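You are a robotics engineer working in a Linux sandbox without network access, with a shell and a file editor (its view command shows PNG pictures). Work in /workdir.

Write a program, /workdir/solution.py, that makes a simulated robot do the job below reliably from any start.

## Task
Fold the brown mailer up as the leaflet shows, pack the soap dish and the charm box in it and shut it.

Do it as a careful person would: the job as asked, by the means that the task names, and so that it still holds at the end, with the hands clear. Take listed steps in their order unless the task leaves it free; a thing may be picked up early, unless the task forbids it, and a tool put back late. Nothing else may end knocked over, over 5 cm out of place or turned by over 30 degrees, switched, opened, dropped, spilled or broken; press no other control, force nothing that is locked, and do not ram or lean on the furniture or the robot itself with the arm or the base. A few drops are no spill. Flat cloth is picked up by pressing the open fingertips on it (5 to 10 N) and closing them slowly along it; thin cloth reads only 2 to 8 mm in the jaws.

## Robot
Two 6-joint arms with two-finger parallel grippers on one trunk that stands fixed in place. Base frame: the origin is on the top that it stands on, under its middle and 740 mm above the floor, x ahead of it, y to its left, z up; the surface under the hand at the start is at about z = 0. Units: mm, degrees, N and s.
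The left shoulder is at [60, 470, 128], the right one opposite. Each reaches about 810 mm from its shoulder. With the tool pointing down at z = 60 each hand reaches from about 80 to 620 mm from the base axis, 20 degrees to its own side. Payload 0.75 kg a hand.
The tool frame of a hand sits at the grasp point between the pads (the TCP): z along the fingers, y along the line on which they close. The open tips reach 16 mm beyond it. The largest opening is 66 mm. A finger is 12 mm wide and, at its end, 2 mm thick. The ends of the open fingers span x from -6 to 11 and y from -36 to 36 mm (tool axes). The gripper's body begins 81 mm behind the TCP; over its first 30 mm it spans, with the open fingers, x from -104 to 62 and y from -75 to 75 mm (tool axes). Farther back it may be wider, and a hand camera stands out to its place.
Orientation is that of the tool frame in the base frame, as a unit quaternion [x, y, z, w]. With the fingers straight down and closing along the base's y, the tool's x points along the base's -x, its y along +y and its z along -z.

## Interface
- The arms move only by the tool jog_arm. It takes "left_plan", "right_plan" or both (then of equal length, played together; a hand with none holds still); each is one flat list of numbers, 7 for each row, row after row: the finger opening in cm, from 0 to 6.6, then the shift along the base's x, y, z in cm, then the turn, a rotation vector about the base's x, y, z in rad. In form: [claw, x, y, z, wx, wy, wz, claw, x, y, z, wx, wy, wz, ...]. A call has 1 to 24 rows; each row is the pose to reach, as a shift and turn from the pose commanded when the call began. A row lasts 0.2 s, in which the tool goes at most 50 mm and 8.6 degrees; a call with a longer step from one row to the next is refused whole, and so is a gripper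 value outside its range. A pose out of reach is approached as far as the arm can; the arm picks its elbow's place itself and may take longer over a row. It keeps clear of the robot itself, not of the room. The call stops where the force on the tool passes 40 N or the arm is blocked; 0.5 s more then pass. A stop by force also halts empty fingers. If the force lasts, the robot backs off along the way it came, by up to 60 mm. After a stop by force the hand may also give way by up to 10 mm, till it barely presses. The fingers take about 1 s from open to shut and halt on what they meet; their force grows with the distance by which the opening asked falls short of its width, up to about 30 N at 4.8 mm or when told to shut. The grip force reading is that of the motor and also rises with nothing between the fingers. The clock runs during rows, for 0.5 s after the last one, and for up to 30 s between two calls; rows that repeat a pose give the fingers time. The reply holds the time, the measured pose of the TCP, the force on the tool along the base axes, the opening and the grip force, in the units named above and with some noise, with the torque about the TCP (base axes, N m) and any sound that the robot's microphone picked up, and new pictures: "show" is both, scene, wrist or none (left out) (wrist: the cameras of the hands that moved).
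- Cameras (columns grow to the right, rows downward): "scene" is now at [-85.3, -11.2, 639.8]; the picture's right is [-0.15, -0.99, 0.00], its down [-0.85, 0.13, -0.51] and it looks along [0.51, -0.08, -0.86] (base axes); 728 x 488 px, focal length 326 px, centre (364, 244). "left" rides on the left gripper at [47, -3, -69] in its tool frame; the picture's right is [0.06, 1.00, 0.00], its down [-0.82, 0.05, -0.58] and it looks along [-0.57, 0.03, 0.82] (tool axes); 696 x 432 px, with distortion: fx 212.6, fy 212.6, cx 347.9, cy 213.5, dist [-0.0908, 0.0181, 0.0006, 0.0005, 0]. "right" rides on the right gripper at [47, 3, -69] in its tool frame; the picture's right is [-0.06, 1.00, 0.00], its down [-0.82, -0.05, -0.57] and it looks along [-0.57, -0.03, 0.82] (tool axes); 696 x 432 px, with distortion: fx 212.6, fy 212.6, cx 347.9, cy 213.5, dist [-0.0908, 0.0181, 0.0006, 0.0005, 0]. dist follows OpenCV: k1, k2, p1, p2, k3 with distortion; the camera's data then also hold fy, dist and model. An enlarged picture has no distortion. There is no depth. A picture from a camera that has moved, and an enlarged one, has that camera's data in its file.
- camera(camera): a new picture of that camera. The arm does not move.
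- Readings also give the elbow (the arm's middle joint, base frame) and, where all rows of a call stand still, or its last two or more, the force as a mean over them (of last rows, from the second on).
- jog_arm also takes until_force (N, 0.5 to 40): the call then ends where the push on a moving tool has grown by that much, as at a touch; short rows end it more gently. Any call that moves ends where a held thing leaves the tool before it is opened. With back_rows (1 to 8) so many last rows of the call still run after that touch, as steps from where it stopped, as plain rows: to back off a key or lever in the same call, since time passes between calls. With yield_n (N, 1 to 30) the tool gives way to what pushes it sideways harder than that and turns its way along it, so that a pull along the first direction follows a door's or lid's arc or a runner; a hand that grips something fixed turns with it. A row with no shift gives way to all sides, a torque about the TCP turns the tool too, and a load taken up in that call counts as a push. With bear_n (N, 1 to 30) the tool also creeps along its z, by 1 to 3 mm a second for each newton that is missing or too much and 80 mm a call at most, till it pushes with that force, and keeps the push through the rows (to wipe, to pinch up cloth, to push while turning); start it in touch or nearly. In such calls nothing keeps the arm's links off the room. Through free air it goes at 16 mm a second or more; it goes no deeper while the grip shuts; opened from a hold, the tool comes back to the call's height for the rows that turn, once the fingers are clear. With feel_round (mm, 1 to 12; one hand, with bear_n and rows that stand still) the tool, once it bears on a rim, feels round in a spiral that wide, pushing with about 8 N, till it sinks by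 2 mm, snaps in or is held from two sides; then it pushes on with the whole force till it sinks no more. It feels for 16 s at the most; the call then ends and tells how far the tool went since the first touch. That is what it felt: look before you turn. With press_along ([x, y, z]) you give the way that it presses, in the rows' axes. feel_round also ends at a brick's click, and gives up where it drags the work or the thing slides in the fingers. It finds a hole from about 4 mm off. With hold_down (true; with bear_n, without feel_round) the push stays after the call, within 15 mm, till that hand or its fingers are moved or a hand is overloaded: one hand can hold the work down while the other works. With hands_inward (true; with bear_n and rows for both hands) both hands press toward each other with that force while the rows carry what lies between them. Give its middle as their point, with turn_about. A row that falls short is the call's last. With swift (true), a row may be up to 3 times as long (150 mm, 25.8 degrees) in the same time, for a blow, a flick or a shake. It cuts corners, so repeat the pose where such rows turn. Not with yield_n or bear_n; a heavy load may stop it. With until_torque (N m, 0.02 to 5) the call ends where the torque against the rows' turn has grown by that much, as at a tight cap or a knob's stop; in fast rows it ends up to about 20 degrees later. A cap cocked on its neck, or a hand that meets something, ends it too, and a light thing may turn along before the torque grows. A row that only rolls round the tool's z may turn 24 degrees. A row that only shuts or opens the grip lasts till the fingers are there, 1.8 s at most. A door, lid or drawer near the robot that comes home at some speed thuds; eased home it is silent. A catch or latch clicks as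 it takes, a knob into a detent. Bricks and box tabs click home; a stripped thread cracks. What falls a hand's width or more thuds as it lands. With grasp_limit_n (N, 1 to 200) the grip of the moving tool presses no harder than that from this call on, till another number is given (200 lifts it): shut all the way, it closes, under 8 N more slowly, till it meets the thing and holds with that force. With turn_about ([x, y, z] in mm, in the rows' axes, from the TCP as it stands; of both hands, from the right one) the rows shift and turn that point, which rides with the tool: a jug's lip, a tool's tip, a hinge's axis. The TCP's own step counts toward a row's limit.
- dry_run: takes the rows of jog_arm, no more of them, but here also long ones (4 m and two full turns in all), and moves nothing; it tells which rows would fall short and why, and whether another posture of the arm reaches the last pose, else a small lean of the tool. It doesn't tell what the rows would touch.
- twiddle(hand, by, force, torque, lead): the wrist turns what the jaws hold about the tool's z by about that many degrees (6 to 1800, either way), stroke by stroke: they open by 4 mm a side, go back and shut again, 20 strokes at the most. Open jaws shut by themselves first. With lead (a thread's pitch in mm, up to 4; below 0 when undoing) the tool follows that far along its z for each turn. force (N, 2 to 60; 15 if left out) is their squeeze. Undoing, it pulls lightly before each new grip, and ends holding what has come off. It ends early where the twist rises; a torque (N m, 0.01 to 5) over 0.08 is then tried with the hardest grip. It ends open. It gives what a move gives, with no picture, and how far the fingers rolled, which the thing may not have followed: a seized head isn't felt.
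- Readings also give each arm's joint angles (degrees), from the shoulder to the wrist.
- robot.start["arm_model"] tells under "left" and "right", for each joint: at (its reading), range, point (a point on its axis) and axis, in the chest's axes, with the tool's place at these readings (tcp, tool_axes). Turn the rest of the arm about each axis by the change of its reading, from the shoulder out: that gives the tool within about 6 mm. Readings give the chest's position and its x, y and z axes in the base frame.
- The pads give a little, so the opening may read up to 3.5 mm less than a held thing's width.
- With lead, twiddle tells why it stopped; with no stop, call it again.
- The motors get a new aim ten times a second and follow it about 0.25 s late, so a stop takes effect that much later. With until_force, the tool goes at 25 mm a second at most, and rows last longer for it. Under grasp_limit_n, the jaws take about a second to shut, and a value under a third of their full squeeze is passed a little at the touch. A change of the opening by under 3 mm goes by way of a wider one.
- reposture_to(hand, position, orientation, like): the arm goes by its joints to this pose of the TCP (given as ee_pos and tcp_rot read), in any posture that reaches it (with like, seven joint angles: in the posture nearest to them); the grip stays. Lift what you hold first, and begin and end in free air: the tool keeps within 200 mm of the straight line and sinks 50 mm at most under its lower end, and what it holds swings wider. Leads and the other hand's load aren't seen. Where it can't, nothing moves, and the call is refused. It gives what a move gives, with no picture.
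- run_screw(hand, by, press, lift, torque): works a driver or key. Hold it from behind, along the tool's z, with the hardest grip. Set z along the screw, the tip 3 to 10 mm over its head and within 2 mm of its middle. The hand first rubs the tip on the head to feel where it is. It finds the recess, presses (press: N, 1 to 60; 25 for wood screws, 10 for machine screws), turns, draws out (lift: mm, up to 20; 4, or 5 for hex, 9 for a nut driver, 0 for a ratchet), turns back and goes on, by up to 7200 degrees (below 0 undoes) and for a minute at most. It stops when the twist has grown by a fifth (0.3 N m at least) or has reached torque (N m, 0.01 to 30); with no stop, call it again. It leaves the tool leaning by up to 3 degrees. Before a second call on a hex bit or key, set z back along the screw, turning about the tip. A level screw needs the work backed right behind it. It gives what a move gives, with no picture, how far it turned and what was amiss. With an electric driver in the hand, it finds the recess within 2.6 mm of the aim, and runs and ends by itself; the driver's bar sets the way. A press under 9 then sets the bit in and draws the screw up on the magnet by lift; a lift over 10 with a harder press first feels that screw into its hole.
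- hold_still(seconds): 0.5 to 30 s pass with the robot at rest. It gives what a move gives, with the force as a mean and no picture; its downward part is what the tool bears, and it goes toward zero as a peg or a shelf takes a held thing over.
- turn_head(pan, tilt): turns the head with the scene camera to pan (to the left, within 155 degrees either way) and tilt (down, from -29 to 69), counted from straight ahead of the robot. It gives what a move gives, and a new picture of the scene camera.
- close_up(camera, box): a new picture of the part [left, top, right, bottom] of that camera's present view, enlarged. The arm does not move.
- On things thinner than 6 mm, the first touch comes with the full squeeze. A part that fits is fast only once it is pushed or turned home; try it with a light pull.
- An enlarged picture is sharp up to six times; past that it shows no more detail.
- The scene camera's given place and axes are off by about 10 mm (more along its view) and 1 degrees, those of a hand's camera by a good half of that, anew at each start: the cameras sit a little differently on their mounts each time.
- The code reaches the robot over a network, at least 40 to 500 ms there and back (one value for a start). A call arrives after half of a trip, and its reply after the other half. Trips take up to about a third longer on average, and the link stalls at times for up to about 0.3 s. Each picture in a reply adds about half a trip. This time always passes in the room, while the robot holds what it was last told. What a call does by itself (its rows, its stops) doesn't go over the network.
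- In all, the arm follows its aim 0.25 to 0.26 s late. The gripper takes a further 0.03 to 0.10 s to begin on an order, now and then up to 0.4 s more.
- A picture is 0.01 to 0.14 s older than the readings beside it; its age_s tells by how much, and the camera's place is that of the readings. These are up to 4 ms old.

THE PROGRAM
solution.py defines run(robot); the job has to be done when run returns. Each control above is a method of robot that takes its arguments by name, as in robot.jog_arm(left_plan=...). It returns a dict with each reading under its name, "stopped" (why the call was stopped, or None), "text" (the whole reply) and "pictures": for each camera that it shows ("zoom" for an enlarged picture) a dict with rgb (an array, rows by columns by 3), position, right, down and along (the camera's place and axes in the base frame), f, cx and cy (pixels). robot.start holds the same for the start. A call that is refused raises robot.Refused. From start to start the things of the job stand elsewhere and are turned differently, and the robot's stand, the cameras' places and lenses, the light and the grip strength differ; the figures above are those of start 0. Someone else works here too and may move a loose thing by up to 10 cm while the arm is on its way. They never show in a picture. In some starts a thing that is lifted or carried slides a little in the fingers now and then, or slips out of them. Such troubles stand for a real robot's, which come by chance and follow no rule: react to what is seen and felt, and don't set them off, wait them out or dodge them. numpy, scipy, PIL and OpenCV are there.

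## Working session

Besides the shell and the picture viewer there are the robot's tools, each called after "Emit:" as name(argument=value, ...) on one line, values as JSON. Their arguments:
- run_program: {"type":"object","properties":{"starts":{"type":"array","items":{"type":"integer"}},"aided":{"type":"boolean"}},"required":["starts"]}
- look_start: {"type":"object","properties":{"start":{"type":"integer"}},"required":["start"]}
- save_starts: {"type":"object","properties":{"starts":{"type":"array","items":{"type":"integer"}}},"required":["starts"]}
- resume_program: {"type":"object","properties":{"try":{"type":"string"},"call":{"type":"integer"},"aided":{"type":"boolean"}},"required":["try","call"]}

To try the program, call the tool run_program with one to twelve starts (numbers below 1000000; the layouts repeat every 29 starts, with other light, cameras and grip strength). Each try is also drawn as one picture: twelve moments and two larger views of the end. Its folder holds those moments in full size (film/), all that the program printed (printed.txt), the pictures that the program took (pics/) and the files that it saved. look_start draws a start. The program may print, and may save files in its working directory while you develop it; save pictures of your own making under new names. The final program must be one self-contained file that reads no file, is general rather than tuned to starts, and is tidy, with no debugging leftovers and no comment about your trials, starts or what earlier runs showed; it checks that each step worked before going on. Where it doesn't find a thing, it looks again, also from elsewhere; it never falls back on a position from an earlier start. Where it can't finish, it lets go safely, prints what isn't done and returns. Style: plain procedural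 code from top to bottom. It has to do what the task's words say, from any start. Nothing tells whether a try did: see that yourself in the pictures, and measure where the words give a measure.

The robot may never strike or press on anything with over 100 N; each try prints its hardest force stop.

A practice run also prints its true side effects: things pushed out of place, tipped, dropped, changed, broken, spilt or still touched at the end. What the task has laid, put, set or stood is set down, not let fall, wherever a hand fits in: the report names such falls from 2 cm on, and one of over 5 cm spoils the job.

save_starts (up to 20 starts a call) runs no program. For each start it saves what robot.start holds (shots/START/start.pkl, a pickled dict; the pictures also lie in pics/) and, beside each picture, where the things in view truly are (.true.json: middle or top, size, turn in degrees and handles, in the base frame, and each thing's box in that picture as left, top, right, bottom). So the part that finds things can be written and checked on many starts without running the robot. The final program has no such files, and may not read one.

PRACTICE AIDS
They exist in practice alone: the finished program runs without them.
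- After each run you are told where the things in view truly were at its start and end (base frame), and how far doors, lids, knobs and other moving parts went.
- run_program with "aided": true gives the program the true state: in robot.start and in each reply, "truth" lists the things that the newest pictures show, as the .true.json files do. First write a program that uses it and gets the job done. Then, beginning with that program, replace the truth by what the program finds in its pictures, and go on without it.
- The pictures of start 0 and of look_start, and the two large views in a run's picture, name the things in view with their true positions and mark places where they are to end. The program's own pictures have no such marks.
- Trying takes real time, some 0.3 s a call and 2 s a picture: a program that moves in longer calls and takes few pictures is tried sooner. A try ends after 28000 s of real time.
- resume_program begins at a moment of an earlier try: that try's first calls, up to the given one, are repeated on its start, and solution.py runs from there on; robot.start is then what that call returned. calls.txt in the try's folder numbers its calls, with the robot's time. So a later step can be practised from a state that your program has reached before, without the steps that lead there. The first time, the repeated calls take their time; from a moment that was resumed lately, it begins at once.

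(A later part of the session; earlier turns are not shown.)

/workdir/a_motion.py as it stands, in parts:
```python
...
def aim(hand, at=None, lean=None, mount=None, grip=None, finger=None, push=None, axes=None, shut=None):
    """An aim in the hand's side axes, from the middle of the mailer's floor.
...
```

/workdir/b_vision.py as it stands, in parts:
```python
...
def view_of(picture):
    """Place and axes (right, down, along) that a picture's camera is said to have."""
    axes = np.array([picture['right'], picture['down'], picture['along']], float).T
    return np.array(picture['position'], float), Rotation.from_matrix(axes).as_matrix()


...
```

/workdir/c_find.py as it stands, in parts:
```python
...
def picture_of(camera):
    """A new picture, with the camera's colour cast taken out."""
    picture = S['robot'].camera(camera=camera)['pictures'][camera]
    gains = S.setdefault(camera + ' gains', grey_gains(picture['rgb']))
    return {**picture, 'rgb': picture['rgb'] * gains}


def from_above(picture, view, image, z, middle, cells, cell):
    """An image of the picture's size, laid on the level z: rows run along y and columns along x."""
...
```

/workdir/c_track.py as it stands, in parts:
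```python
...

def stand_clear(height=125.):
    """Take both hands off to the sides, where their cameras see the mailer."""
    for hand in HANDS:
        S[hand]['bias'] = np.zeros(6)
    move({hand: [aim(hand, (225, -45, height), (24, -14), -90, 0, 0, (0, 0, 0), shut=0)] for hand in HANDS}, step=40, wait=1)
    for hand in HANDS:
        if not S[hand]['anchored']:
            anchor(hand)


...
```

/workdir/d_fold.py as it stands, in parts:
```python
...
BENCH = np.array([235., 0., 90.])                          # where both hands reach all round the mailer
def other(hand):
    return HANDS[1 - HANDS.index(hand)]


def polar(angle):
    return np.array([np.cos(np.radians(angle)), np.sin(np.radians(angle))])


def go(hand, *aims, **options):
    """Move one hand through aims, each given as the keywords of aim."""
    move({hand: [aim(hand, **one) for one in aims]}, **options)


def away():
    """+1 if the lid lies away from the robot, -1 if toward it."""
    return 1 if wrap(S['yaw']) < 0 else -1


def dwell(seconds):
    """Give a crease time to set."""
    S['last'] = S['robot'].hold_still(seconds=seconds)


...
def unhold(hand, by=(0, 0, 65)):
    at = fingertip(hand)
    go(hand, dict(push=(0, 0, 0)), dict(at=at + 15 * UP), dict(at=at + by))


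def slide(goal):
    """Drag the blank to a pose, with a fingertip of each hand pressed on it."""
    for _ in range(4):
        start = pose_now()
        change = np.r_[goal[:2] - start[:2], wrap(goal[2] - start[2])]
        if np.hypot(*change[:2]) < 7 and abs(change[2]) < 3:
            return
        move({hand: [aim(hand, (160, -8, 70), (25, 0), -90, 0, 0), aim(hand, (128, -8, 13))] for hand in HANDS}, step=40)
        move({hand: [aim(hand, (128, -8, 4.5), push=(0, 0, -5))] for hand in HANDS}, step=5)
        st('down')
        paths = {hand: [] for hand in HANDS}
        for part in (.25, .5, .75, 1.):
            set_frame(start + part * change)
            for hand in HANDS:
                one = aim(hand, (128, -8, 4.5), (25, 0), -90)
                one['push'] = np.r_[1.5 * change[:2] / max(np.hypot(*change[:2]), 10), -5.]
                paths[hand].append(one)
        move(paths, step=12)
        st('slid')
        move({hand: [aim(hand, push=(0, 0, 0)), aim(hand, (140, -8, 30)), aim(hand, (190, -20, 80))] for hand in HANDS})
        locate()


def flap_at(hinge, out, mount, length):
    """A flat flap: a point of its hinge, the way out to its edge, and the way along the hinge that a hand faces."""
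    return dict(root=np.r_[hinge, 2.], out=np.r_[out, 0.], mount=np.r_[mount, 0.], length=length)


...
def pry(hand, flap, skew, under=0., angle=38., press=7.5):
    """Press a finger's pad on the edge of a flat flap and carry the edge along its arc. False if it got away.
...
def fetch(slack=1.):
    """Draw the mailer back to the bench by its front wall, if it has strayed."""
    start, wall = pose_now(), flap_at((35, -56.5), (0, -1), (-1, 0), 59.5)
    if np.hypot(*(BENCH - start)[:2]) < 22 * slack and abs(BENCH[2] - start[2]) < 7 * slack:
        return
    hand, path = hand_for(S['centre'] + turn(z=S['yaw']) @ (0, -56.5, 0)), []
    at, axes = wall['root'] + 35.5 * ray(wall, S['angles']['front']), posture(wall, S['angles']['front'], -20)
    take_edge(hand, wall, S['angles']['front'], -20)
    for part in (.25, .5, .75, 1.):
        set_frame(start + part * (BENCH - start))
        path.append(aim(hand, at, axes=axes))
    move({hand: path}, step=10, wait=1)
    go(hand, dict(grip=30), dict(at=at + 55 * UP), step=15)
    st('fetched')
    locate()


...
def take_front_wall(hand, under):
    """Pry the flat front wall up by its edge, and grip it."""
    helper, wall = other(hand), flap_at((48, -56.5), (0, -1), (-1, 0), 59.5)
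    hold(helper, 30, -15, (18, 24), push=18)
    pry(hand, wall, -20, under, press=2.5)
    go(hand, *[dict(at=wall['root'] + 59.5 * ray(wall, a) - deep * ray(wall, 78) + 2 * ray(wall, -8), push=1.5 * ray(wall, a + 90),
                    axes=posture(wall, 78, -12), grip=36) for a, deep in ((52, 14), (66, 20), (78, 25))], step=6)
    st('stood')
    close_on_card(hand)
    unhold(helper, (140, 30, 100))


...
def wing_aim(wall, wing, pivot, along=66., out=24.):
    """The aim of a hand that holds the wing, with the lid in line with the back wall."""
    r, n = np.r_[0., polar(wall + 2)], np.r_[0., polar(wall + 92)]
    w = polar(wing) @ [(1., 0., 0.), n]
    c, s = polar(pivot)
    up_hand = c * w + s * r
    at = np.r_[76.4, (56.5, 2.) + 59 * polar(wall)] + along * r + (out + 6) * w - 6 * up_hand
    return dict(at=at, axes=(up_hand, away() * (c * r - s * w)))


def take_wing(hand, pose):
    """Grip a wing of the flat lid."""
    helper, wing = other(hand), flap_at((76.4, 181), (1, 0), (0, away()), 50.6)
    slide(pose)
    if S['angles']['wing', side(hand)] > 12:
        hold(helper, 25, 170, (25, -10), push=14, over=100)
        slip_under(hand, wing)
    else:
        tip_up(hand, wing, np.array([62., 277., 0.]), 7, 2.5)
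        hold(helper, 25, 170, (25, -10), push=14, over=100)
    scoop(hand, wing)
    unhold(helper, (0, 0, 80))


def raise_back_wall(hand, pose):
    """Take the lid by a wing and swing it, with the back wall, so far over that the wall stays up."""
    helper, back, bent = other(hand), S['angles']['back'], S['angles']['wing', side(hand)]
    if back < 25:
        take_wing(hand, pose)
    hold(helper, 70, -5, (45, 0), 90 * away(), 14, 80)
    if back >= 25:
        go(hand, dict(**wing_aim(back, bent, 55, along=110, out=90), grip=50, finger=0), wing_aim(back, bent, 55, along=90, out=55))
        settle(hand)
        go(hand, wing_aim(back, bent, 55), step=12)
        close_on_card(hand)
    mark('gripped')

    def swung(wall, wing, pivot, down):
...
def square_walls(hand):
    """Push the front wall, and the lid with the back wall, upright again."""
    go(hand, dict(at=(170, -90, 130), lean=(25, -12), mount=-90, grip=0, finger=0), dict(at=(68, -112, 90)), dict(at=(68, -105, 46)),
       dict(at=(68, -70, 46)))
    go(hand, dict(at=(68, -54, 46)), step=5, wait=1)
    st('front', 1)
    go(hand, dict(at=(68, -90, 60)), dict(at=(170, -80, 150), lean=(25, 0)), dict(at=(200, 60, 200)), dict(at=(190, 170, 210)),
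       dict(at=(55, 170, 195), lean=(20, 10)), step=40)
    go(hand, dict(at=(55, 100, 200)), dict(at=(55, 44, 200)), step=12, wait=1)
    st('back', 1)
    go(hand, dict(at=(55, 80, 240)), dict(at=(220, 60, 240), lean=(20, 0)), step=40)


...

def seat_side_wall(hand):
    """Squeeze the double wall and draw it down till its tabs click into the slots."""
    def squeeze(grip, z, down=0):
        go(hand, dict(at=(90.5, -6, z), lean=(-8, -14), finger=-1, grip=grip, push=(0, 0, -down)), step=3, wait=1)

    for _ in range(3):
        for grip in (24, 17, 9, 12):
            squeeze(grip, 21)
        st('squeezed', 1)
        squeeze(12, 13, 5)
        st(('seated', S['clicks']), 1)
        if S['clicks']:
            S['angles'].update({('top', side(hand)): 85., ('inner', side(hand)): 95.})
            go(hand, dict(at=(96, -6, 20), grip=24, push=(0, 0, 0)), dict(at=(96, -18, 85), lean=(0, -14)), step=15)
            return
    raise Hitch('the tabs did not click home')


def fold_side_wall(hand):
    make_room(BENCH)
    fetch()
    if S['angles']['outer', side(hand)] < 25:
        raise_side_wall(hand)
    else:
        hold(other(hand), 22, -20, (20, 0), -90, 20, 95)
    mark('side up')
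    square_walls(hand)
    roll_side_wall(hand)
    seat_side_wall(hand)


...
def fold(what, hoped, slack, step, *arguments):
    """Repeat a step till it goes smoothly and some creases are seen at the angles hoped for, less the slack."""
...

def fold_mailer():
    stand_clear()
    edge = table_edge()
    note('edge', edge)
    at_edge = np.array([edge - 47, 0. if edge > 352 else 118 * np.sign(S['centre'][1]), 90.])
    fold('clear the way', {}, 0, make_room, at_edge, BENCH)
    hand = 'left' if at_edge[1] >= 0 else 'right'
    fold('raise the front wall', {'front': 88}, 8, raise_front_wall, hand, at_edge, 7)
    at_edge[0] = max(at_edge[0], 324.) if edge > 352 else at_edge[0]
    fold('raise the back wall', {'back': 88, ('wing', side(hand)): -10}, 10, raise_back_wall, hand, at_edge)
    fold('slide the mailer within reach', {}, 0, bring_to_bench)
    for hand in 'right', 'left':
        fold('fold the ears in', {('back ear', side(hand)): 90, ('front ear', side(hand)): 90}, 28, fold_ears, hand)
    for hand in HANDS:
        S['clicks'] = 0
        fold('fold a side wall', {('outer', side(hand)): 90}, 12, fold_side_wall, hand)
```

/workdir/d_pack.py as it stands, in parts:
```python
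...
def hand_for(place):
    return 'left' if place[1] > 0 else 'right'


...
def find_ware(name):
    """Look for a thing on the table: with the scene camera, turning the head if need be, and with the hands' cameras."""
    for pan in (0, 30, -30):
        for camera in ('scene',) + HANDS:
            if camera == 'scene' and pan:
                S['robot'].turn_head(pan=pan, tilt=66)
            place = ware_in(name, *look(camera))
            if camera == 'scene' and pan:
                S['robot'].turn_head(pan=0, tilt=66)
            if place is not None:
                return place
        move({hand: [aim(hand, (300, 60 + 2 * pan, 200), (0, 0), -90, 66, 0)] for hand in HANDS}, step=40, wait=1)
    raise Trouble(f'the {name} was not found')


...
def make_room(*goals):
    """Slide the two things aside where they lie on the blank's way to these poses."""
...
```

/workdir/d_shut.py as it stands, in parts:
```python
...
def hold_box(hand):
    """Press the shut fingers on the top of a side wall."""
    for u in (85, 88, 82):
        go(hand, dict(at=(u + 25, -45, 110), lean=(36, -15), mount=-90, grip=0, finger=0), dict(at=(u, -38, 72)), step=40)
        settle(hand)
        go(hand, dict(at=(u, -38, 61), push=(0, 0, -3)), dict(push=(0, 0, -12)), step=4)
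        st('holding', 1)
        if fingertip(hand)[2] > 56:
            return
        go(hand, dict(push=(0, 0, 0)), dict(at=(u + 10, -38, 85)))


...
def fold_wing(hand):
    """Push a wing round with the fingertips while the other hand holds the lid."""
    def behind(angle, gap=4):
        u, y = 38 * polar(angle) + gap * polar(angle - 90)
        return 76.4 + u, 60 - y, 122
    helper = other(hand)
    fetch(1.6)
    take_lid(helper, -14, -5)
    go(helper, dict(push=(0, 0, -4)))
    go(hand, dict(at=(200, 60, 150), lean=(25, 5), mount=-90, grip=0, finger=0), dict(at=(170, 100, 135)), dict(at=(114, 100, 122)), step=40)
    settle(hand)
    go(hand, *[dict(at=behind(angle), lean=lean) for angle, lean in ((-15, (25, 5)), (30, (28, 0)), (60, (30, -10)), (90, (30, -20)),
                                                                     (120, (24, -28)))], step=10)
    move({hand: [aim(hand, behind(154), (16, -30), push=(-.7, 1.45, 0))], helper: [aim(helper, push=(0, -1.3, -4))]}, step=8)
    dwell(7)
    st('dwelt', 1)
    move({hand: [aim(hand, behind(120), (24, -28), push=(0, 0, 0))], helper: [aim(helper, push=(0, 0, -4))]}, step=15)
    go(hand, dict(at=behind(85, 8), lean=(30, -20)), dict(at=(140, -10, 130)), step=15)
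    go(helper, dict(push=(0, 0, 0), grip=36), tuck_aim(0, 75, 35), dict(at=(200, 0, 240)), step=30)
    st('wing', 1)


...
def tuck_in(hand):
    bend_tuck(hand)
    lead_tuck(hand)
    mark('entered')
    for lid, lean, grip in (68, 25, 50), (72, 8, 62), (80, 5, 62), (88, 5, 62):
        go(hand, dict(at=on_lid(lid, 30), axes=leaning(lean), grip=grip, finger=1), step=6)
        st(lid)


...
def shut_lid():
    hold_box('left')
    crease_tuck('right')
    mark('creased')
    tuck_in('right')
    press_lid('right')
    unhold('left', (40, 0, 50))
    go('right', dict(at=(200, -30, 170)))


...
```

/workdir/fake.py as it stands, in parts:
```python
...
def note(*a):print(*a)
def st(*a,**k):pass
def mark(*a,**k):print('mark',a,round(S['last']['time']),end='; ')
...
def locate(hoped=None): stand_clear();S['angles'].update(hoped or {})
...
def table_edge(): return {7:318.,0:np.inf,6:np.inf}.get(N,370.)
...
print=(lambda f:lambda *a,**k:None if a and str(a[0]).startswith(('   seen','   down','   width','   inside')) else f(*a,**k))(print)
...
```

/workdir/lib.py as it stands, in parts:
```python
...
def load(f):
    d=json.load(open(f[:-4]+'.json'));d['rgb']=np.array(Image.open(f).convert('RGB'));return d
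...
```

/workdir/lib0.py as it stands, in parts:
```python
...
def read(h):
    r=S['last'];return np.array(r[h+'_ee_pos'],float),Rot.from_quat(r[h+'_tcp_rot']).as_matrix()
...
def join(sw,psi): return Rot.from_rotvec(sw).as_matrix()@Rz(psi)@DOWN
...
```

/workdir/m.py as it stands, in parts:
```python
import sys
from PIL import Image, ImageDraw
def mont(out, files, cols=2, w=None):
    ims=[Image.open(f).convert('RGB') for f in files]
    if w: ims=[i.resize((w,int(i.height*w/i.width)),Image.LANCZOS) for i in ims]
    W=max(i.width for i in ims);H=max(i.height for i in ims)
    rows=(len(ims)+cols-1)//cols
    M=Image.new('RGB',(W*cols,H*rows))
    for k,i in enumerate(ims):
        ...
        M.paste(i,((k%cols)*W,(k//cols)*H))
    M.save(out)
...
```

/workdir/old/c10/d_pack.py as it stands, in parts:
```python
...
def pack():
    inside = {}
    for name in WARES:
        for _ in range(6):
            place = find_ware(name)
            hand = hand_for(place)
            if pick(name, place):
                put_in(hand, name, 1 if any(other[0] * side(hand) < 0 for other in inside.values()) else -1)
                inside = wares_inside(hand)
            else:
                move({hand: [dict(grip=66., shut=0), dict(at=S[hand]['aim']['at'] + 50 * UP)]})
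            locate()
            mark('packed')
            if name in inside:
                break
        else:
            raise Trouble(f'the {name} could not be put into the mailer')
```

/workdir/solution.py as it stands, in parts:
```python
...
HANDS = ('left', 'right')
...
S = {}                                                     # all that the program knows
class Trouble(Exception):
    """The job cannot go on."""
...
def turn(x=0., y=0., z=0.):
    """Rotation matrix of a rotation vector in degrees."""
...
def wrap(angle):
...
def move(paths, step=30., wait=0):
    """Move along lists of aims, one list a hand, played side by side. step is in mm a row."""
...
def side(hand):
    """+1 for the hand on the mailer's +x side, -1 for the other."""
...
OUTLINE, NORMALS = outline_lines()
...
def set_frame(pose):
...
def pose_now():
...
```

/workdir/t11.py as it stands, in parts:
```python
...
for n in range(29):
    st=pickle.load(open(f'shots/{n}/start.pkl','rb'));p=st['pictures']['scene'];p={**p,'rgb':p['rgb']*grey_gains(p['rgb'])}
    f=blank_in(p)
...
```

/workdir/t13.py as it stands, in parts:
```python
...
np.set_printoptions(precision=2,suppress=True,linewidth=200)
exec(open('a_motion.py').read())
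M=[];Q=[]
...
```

```bash
cd /workdir && python3 - <<'E'
s=open('d_shut.py').read()
s=s.replace("for u in (85, 88, 82):","for u in (86.5, 89, 84):")
s=s.replace("""    mark('entered')
""","""    mark('entered')
    unhold(other(hand), (90, 0, 50))
""").replace("""    unhold('left', (40, 0, 50))
""","")
s=s.replace("push=(-.7, 1.45, 0))], helper: [aim(helper, push=(0, -1.3, -4))]","push=(-.6, 1.25, 0))], helper: [aim(helper, push=(0, -1.1, -4))]")
open('d_shut.py','w').write(s)
s=open('d_fold.py').read()
s=s.replace("""    for _ in range(3):
        for grip in (24, 17, 9, 12):""","""    for _ in range(6):
        for grip in (24, 17, 9, 12):""")
s=s.replace("""def fold_side_wall(hand):""","""def press_rim(hand):
    \"\"\"Press the top of a side wall level, so that its tabs are fully home.\"\"\"
    go(hand, dict(at=(83, -22, 85), lean=(3, -15), mount=0, grip=0, finger=0))
    go(hand, dict(at=(83, -22, 68)), step=10)
    go(hand, dict(at=(83, -22, 62), push=(0, 0, -3)), dict(push=(0, 0, -18)), step=4)
    st('rim', 1)
    dwell(3)
    st('rim', 1)
    unhold(hand, (30, -10, 40))


def fold_side_wall(hand):""").replace("""    seat_side_wall(hand)


def let_go""","""    seat_side_wall(hand)
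    press_rim(hand)


def let_go""")
open('d_fold.py','w').write(s)
E
ls shots/ | tr '\n' ' '; python3 - <<'E'
import json,glob
for s in (0,6):
    f=glob.glob(f'/workdir/shots/{s}/pics/*scene.true.json')[0]
    t=json.load(open(f))
    t=t if isinstance(t,list) else t.get('things',t)
    print(s)
    for x in t:
        if 'brown mailer ' in x['name'] : continue
        print('  ',x['name'],x.get('centre') or x.get('top'),x.get('size'),x.get('yaw'))
E
cat fake.py
```

```text
0 1 10 11 12 13 14 15 16 17 18 19 2 20 21 22 23 24 25 26 27 28 3 4 5 6 7 8 9 0
   brown mailer [99.0, -143.0, 2.0] [176.0, 113.0, 3.0] -97.0
   soap dish [310.0, -415.0, 9.0] [90.0, 56.0, 17.0] 176.0
   charm box [183.0, 131.0, 9.0] [85.0, 50.0, 17.0] -167.0
   marbled canister [555.0, 495.0, 55.0] [80.0, 80.0, 110.0] -89.0
   marbled canister [565.0, 380.0, 55.0] [80.0, 80.0, 110.0] -98.0
   folded teal t-shirt [355.0, 656.0, 30.0] [180.0, 199.0, 20.0] -89.0
   folded teal t-shirt [361.0, 662.0, 10.0] [180.0, 199.0, 20.0] -91.0
   pen pot [560.0, 250.0, 49.0] [80.0, 80.0, 98.0] -90.0
   leaflet [504.0, -131.0, 133.0] [420.0, 193.0, 265.0] -94.0
   tape dispenser [535.0, -470.0, 36.0] [150.0, 58.0, 72.0] -102.0
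6
   brown mailer [167.0, 60.0, 2.0] [176.0, 113.0, 3.0] -51.0
   soap dish [65.0, -316.0, 9.0] [90.0, 56.0, 17.0] 140.0
   charm box [143.0, 325.0, 9.0] [85.0, 50.0, 17.0] 36.0
   leaflet [510.0, 13.0, 133.0] [420.0, 193.0, 265.0] -93.0
# offline check of a whole dev build (joint limits, crashes): python3 fake.py [layout]
import sys,pickle,json,glob
N=int(sys.argv[1]) if sys.argv[1:] else 16
src=open('solution.py').read();exec(compile(src,'solution.py','exec'))
T=json.load(open(glob.glob(f'shots/{N}/pics/*scene.true.json')[0]));T={x['name']:np.array([*x['centre'][:2],x['yaw']],float) for x in (T if isinstance(T,list) else T['things']) if 'centre' in x and 'yaw' in x}
class Fake:
    Refused=Exception
    def __init__(s): s.start=pickle.load(open(f'shots/{N}/start.pkl','rb'));s.t=0
    def jog_arm(s,**k):
        r=dict(S['last']);r['stopped']=None;r['text']='click click';r['time']=r['time']+len(k['left_plan'])/35+.8
        for h in HANDS:
            rows=np.reshape(k[h+'_plan'],(-1,7));assert len(rows)<=24 and 0<=rows[:,0].min() and rows[:,0].max()<=6.6,rows[:,0]
            d=np.diff(np.vstack([np.zeros(7),rows]),axis=0)
            Rs=Rotation.from_rotvec(np.vstack([np.zeros(3),rows[:,4:]]));an=np.degrees((Rs[1:]*Rs[:-1].inv()).magnitude()).max()
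            if np.linalg.norm(d[:,1:4],axis=1).max()>4.8 or an>8.3: note('LONG',h,np.linalg.norm(d[:,1:4],axis=1).max(),an)
            row=rows[-1];p0,R0=S[h]['sent'];p=p0+row[1:4]*10;R=Rotation.from_rotvec(row[4:]).as_matrix()@R0
            q=inverse(h,p,R);q=q+sag(h,q)-STICK*S[h]['way'];p,R,_=forward(h,q)
            r[h+'_ee_pos']=p;r[h+'_tcp_rot']=Rotation.from_matrix(R).as_quat();r[h+'_width']=max(2,S[h]['aim']['grip'])
        return r
    def reposture_to(s,**k): return S['last']
    def camera(s,**k): return {}
    def turn_head(s,**k): return {}
def note(*a):print(*a)
def st(*a,**k):pass
def mark(*a,**k):print('mark',a,round(S['last']['time']),end='; ')
def A(*a):return ''
def settle(*a,**k):pass
def dwell(t):S['last']['time']+=t
def fingertip(h):return side_axes(h).T@(S[h]['aim']['at']-S['centre'])
def locate(hoped=None): stand_clear();S['angles'].update(hoped or {})
def look(c):return None,None
def ware_in(n,*a):return T[n].copy()
def survey():
    set_frame((210.,0,90));move({h:[aim(h,(115,0,60),(40,0),0,66,0)] for h in HANDS});set_frame(T['brown mailer'])
def table_edge(): return {7:318.,0:np.inf,6:np.inf}.get(N,370.)
_drag=drag
def drag(n,p,g):_drag(n,p,g);T[n][:2]=g[:2]
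_put=put_in
def put_in(h,n,half):_put(h,n,half);T[n]=np.r_[S['centre'][:2]+[0,36*half*(1 if h=='left' else -1)],0.]
print=(lambda f:lambda *a,**k:None if a and str(a[0]).startswith(('   seen','   down','   width','   inside')) else f(*a,**k))(print)
run(Fake());print('time',S['last']['time'])
```

```bash
cd /workdir && ls shots/6/pics shots/0/pics; python3 m.py v/a.png 1 900 shots/6/pics/000_scene.png
```

```text
shots/0/pics:
000_left.json
000_left.png
000_left.true.json
000_right.json
000_right.png
000_right.true.json
000_scene.json
000_scene.png
000_scene.true.json

shots/6/pics:
000_left.json
000_left.png
000_left.true.json
000_right.json
000_right.png
000_right.true.json
000_scene.json
000_scene.png
000_scene.true.json
```

View /workdir/v/a.png

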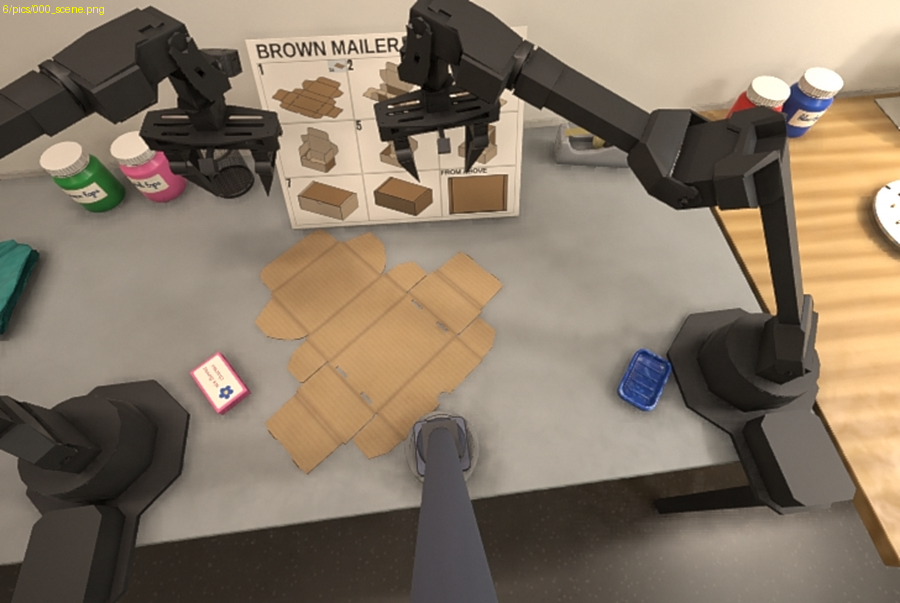

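```bash
cd /workdir && cat > top.py <<'E'
import pickle,sys,glob
exec(''.join(open(f).read() for f in ('a_motion.py','b_vision.py','c_find.py')))
ims=[]
for n in sys.argv[1:]:
    p=pickle.load(open(f'shots/{n}/start.pkl','rb'))['pictures']['scene'];v=view_of(p)
    im=from_above(p,v,p['rgb'],0.,(200.,0.),521,2.)   # rows y, cols x
    im=np.ascontiguousarray(im.transpose(1,0,2)[::-1,::-1][90:430])
    for x in range(-100,501,100):
        r=260-(x-200)//2-90;cv2.line(im,(0,r),(520,r),(255,255,0),1);cv2.putText(im,str(x),(0,r),0,.35,(255,0,0))
    for y in range(-400,401,200):
        c=260-y//2;cv2.line(im,(c,0),(c,400),(255,255,0),1);cv2.putText(im,str(y),(c,10),0,.35,(255,0,0))
    ims.append(im)
cv2.imwrite('v/a.png',np.vstack([np.hstack(ims[i:i+2]) for i in range(0,len(ims),2)])[...,::-1])
E
python3 top.py 0 6 15 7
```

```text
(no output)
```

View /workdir/v/a.png

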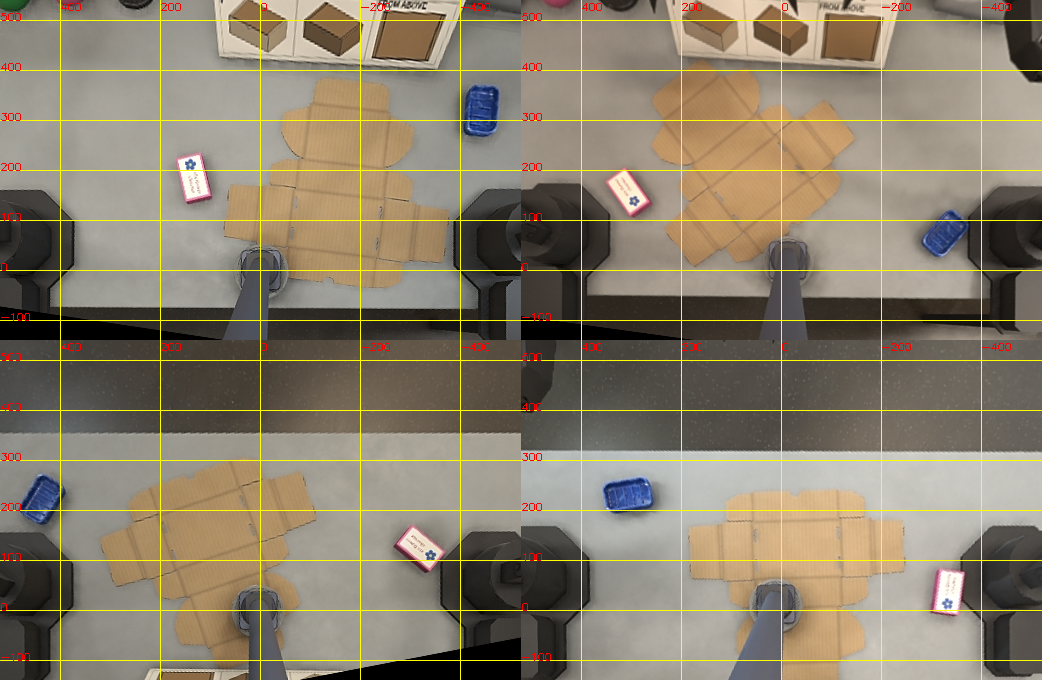

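```bash
cd /workdir && grep -n "BENCH" [a-d]_*.py | cut -c1-140; grep -ln "def pry" old/*/*.py | head; grep -h -A22 "def take_front_wall" old/c8/d_fold.py old/c7/d_fold.py 2>/dev/null | head -60; ls old
```

```text
d_fold.py:3:BENCH = np.array([235., 0., 90.])                          # where both hands reach all round the mailer
d_fold.py:149:    if np.hypot(*(BENCH - start)[:2]) < 22 * slack and abs(BENCH[2] - start[2]) < 7 * slack:
d_fold.py:155:        set_frame(start + part * (BENCH - start))
d_fold.py:304:    make_room(BENCH)
d_fold.py:401:    make_room(BENCH)
d_fold.py:443:    make_room(BENCH)
d_fold.py:444:    slide(BENCH)
d_fold.py:452:    fold('clear the way', {}, 0, make_room, at_edge, BENCH)
old/c10/d_fold.py
old/c11/d_fold.py
a_motion.py
b_vision.py
c10
c11
c_find.py
c_track.py
c_wares.py
d_fold.py
d_pack.py
d_shut.py
dev.py
fake.py
mk.py
```

```bash
cd /workdir && python3 - <<'E'
s=open('d_fold.py').read()
a=s.index('def slide(goal)');b=s.index('def flap_at')
s=s[:a]+'''def stroke(start, end, u, y):
    """Press a fingertip of each hand on the card, at (u, y) in a frame, and move that frame from one pose to another."""
    set_frame(start)
    move({hand: [aim(hand, (u + 32, y, 70), (25, 0), -90, 0, 0), aim(hand, (u, y, 13))] for hand in HANDS}, step=40)
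    move({hand: [aim(hand, (u, y, 4.5), push=(0, 0, -5))] for hand in HANDS}, step=5)
    st('down')
    paths, way = {hand: [] for hand in HANDS}, (end - start)[:2]
    for pose in np.linspace(start, end, 5)[1:]:
        set_frame(pose)
        for hand in HANDS:
            paths[hand].append({**aim(hand, (u, y, 4.5), (25, 0), -90), 'push': np.r_[1.5 * way / max(np.hypot(*way), 10), -5.]})
    move(paths, step=12)
    st('slid')
    move({hand: [aim(hand, push=(0, 0, 0)), aim(hand, (u + 12, y, 30)), aim(hand, (190, -20, 80))] for hand in HANDS})


def slide(goal):
    """Drag the blank to a pose."""
    for _ in range(4):
        start = pose_now()
        change = np.r_[goal[:2] - start[:2], wrap(goal[2] - start[2])]
        if np.hypot(*change[:2]) < 7 and abs(change[2]) < 3:
            return
        stroke(start, start + change, 128, -8)
        locate()


def turning_pose(start):
    """The blank's pose after one more stroke toward a lid that points to the robot, within the room at hand."""
    change = np.clip(wrap(90 - start[2]), -55, 55) * (abs(start[1]) < 70)
    ahead = max((OUTLINE.data @ turn(z=start[2] + part * change)[0, :2]).max() for part in np.linspace(0, 1, 8))
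    return np.array([min(ROOM - ahead, CLOSE_BENCH[0]), 0., start[2] + change])


def turn_round():
    """Turn the flat blank round if its lid points away from the robot."""
    for _ in range(8):
        start = pose_now()
        if abs(wrap(90 - start[2])) < 45:
            return
        goal = turning_pose(start)
        make_room(goal)
        half = (goal[2] - start[2]) / 2
        stroke(np.r_[start[:2] + 20 * polar(start[2] + 90), 90 - half], np.r_[goal[:2] + 20 * polar(goal[2] + 90), 90 + half], 95, 0)
        set_frame(np.r_[goal[:2], 90 + wrap(goal[2] - 90)])
        locate()
    raise Trouble('the flat mailer could not be turned round')


'''+s[b:]
s=s.replace("""BENCH = np.array([235., 0., 90.])                          # where both hands reach all round the mailer
""","""BENCH = np.array([235., 0., 90.])                          # where both hands reach all round the mailer
CLOSE_BENCH = np.array([190., 0., 90.])                    # the same on a deep table, where things may stand farther back
ROOM = 380.                                                # how far ahead such a table is taken to be free
""")
s=s.replace("""    start, wall = pose_now(), flap_at((35, -56.5), (0, -1), (-1, 0), 59.5)
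    if np.hypot(*(BENCH - start)[:2]) < 22 * slack and abs(BENCH[2] - start[2]) < 7 * slack:""","""    start, bench, wall = pose_now(), S['bench'], flap_at((35, -56.5), (0, -1), (-1, 0), 59.5)
    if np.hypot(*(bench - start)[:2]) < 22 * slack and abs(bench[2] - start[2]) < 7 * slack:""").replace("part * (BENCH - start)","part * (bench - start)")
s=s.replace("make_room(BENCH)","make_room(S['bench'])").replace("slide(BENCH)","slide(S['bench'])")
s=s.replace('''def away():
    """+1 if the lid lies away from the robot, -1 if toward it."""
    return 1 if wrap(S['yaw']) < 0 else -1


''','')
s=s.replace("away() * (c * r - s * w)","s * w - c * r").replace("(0, away()), 50.6","(0, -1), 50.6").replace("90 * away(), 14","-90, 14")
s=s.replace("pry(hand, wall, -20, under, press=2.5)","pry(hand, wall, -20, under, press=2.5 if under else 7.5)")
a=s.index('def fold_mailer')
s=s[:a]+'''def work_places():
    """Where to raise the front wall and how far a finger can get under it there, and where to raise the back wall.

    The front wall is best raised over the table's far edge, and the lid has to rise clear of the camera's post."""
    edge, aside = table_edge(), 118. * (1 if S['centre'][1] >= 0 else -1)
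    note('edge', edge)
    S['bench'] = BENCH if edge < 430 else CLOSE_BENCH
    if edge >= 430:
        return CLOSE_BENCH, 0, np.array([265., aside, 90.])
    if edge > 352:
        return np.array([edge - 47, 0., 90.]), 7, np.array([max(edge - 47, 324.), 0., 90.])
    return np.array([edge - 47, aside, 90.]), 7, np.array([edge - 47, aside, 90.])


def fold_mailer():
    stand_clear()
    front, under, back = work_places()
    hand = hand_for(back + [0, 1, 0])
    fold('turn the mailer round', {}, 0, turn_round)
    fold('clear the way', {}, 0, make_room, front, back, S['bench'])
    fold('raise the front wall', {'front': 88}, 8, raise_front_wall, hand, front, under)
    fold('raise the back wall', {'back': 88, ('wing', side(hand)): -10}, 10, raise_back_wall, hand, back)
'''+s[s.index("    fold('slide the mailer within reach'"):]
s=s.replace("dict(at=(200, 60, 200)), dict(at=(190, 170, 210)),\n       dict(at=(55, 170, 195), lean=(20, 10))","dict(at=(200, 60, 200)), dict(at=(190, 135, 210)),\n       dict(at=(55, 130, 197), lean=(20, 10))")
open('d_fold.py','w').write(s)

s=open('c_track.py').read()
s=s.replace("""    for hand in HANDS:
        S[hand]['bias'] = np.zeros(6)
    move({hand: [aim(hand, (225, -45, height), (24, -14), -90, 0, 0, (0, 0, 0), shut=0)] for hand in HANDS}, step=40, wait=1)
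    for hand in HANDS:
        if not""","""    beside((225, -45, height), (24, -14), 0)
    for hand in HANDS:
        if not""").replace("def stand_clear(",'''def beside(at, lean, grip):
    """Take both hands to like places on their sides of the mailer, or on the robot's sides if the mailer lies askew."""
    pose = pose_now()
    if abs(wrap(pose[2] - 90)) > 45:
        set_frame((max(pose[0], 170.), pose[1] / 2, 90.))
    paths = {hand: [aim(hand, at, lean, -90, grip, 0, (0, 0, 0), shut=0)] for hand in HANDS}
    set_frame(pose)
    for hand in HANDS:
        S[hand]['bias'] = np.zeros(6)
    move(paths, step=40, wait=1)


def stand_clear(''')
open('c_track.py','w').write(s)
s=open('d_pack.py').read()
s=s.replace("move({hand: [aim(hand, (300, 60 + 2 * pan, 200), (0, 0), -90, 66, 0)] for hand in HANDS}, step=40, wait=1)","beside((300, 60 + 2 * pan, 200), (0, 0), 66)")
open('d_pack.py','w').write(s)

s=open('fake.py').read()
s=s.replace("            row=rows[-1];","""            for row in rows: clear(h,S[h]['sent'][0]+row[1:4]*10,Rotation.from_rotvec(row[4:]).as_matrix()@S[h]['sent'][1])
            row=rows[-1];""").replace("class Fake:","""import traceback
PTS=np.array([(x,y,z) for z in (-81,-111) for x,y in ((-104,20),(-104,-20),(25,75),(25,-75),(-25,75),(-25,-75),(75,25),(75,-25))]+[(0,36,16),(0,-36,16)]+[(x,y,-200) for x in(-45,45) for y in(-45,45)],float)
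NEAR={}
def clear(h,p,R):
    P=p+PTS@R.T;f=[x.name for x in traceback.extract_stack() if x.filename=='solution.py' and x.name not in('go','move','send','attempt','fold')]
    d={'post':(np.hypot(P[:,0]-10+.19*P[:,2],P[:,1])-25).min()}
    if N in(0,6): d['leaflet']=((400-P[:,0])*.81+P[:,2]*.59).min()
    for k,v in d.items(): NEAR[k,f[-1],f[-2]]=min(v,NEAR.get((k,f[-1],f[-2]),999))
class Fake:""")+"print({k:round(v) for k,v in NEAR.items() if v<40})\n"
open('fake.py','w').write(s)
E
python3 mk.py && for n in 0 6 7 9; do python3 fake.py $n | sed -E "s/mark \('[^;]*; ?//g" | cut -c1-600; done
```

```text
edge inf
   WARN right ['jump'] [ 76. -16. 164. 144.  23. -64.] at [170. 110.  45.]
   WARN left ['jump'] [ -76.  -16.  164. -144.   23.   64.] at [170. 110.  45.]
The mailer is folded, packed and shut.
time 757.1999999999972
{('leaflet', 'f', 'hover'): 25, ('post', 'f', 'stroke'): 19, ('post', 'f', 'hold'): 19, ('post', 'f', 'close_on_card'): 19, ('post', 'f', 'unhold'): 20, ('post', 'f', 'bend_front_wall'): 38, ('post', 'f', 'press_crease'): 29, ('leaflet', 'f', 'press_crease'): 37, ('post', 'f', 'scoop'): 19, ('leaflet', 'f', 'sweep_ear'): 6, ('post', 'f', 'square_walls'): 37, ('leaflet', 'f', 'pick'): -3, ('leaflet', 'f', 'put_in'): 22}
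edge inf
   WARN right ['jump'] [ 76. -16. 164. 144.  23. -64.] at [170. 110.  45.]
   WARN left ['jump'] [ -76.  -16.  164. -144.   23.   64.] at [170. 110.  45.]
The mailer is folded, packed and shut.
time 794.599999999997
{('post', 'f', 'stroke'): 22, ('post', 'f', 'hold'): 19, ('post', 'f', 'close_on_card'): 19, ('post', 'f', 'unhold'): 20, ('post', 'f', 'bend_front_wall'): 38, ('post', 'f', 'press_crease'): 29, ('leaflet', 'f', 'press_crease'): 37, ('post', 'f', 'scoop'): 19, ('leaflet', 'f', 'sweep_ear'): 6, ('post', 'f', 'square_walls'): 37}
edge 318.0
The mailer is folded, packed and shut.
time 722.799999999998
{('post', 'f', 'hold'): 24, ('post', 'f', 'close_on_card'): 24, ('post', 'f', 'unhold'): 26, ('post', 'f', 'scoop'): 24}
edge 370.0
The mailer is folded, packed and shut.
time 719.3999999999979
{}
```

```bash
cd /workdir && sed -i 's/CLOSE_BENCH = np.array(\[190\./CLOSE_BENCH = np.array([180./' d_fold.py && python3 mk.py && for n in 0 6; do python3 fake.py $n | sed -E "s/mark \('[^;]*; ?//g" | cut -c1-300 | grep -v "^{"; done
```

```text
edge inf
   WARN right ['jump'] [ 80. -16. 164. 152.  22. -68.] at [170. 110.  45.]
   WARN right ['limit'] [ 83.   3. 157. 165.  32. -80.] at [122. 112.  12.]
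   WARN left ['jump'] [ -80.  -16.  164. -152.   22.   68.] at [170. 110.  45.]
   WARN left ['limit'] [ -83.    3.  157. -165.   32.   80.] at [122. 112.  12.]
The mailer is folded, packed and shut.
time 758.9999999999972
edge inf
   WARN right ['jump'] [ 80. -16. 164. 152.  22. -68.] at [170. 110.  45.]
   WARN right ['limit'] [ 83.   3. 157. 165.  32. -80.] at [122. 112.  12.]
   WARN left ['jump'] [ -80.  -16.  164. -152.   22.   68.] at [170. 110.  45.]
   WARN left ['limit'] [ -83.    3.  157. -165.   32.   80.] at [122. 112.  12.]
The mailer is folded, packed and shut.
time 795.599999999997
```

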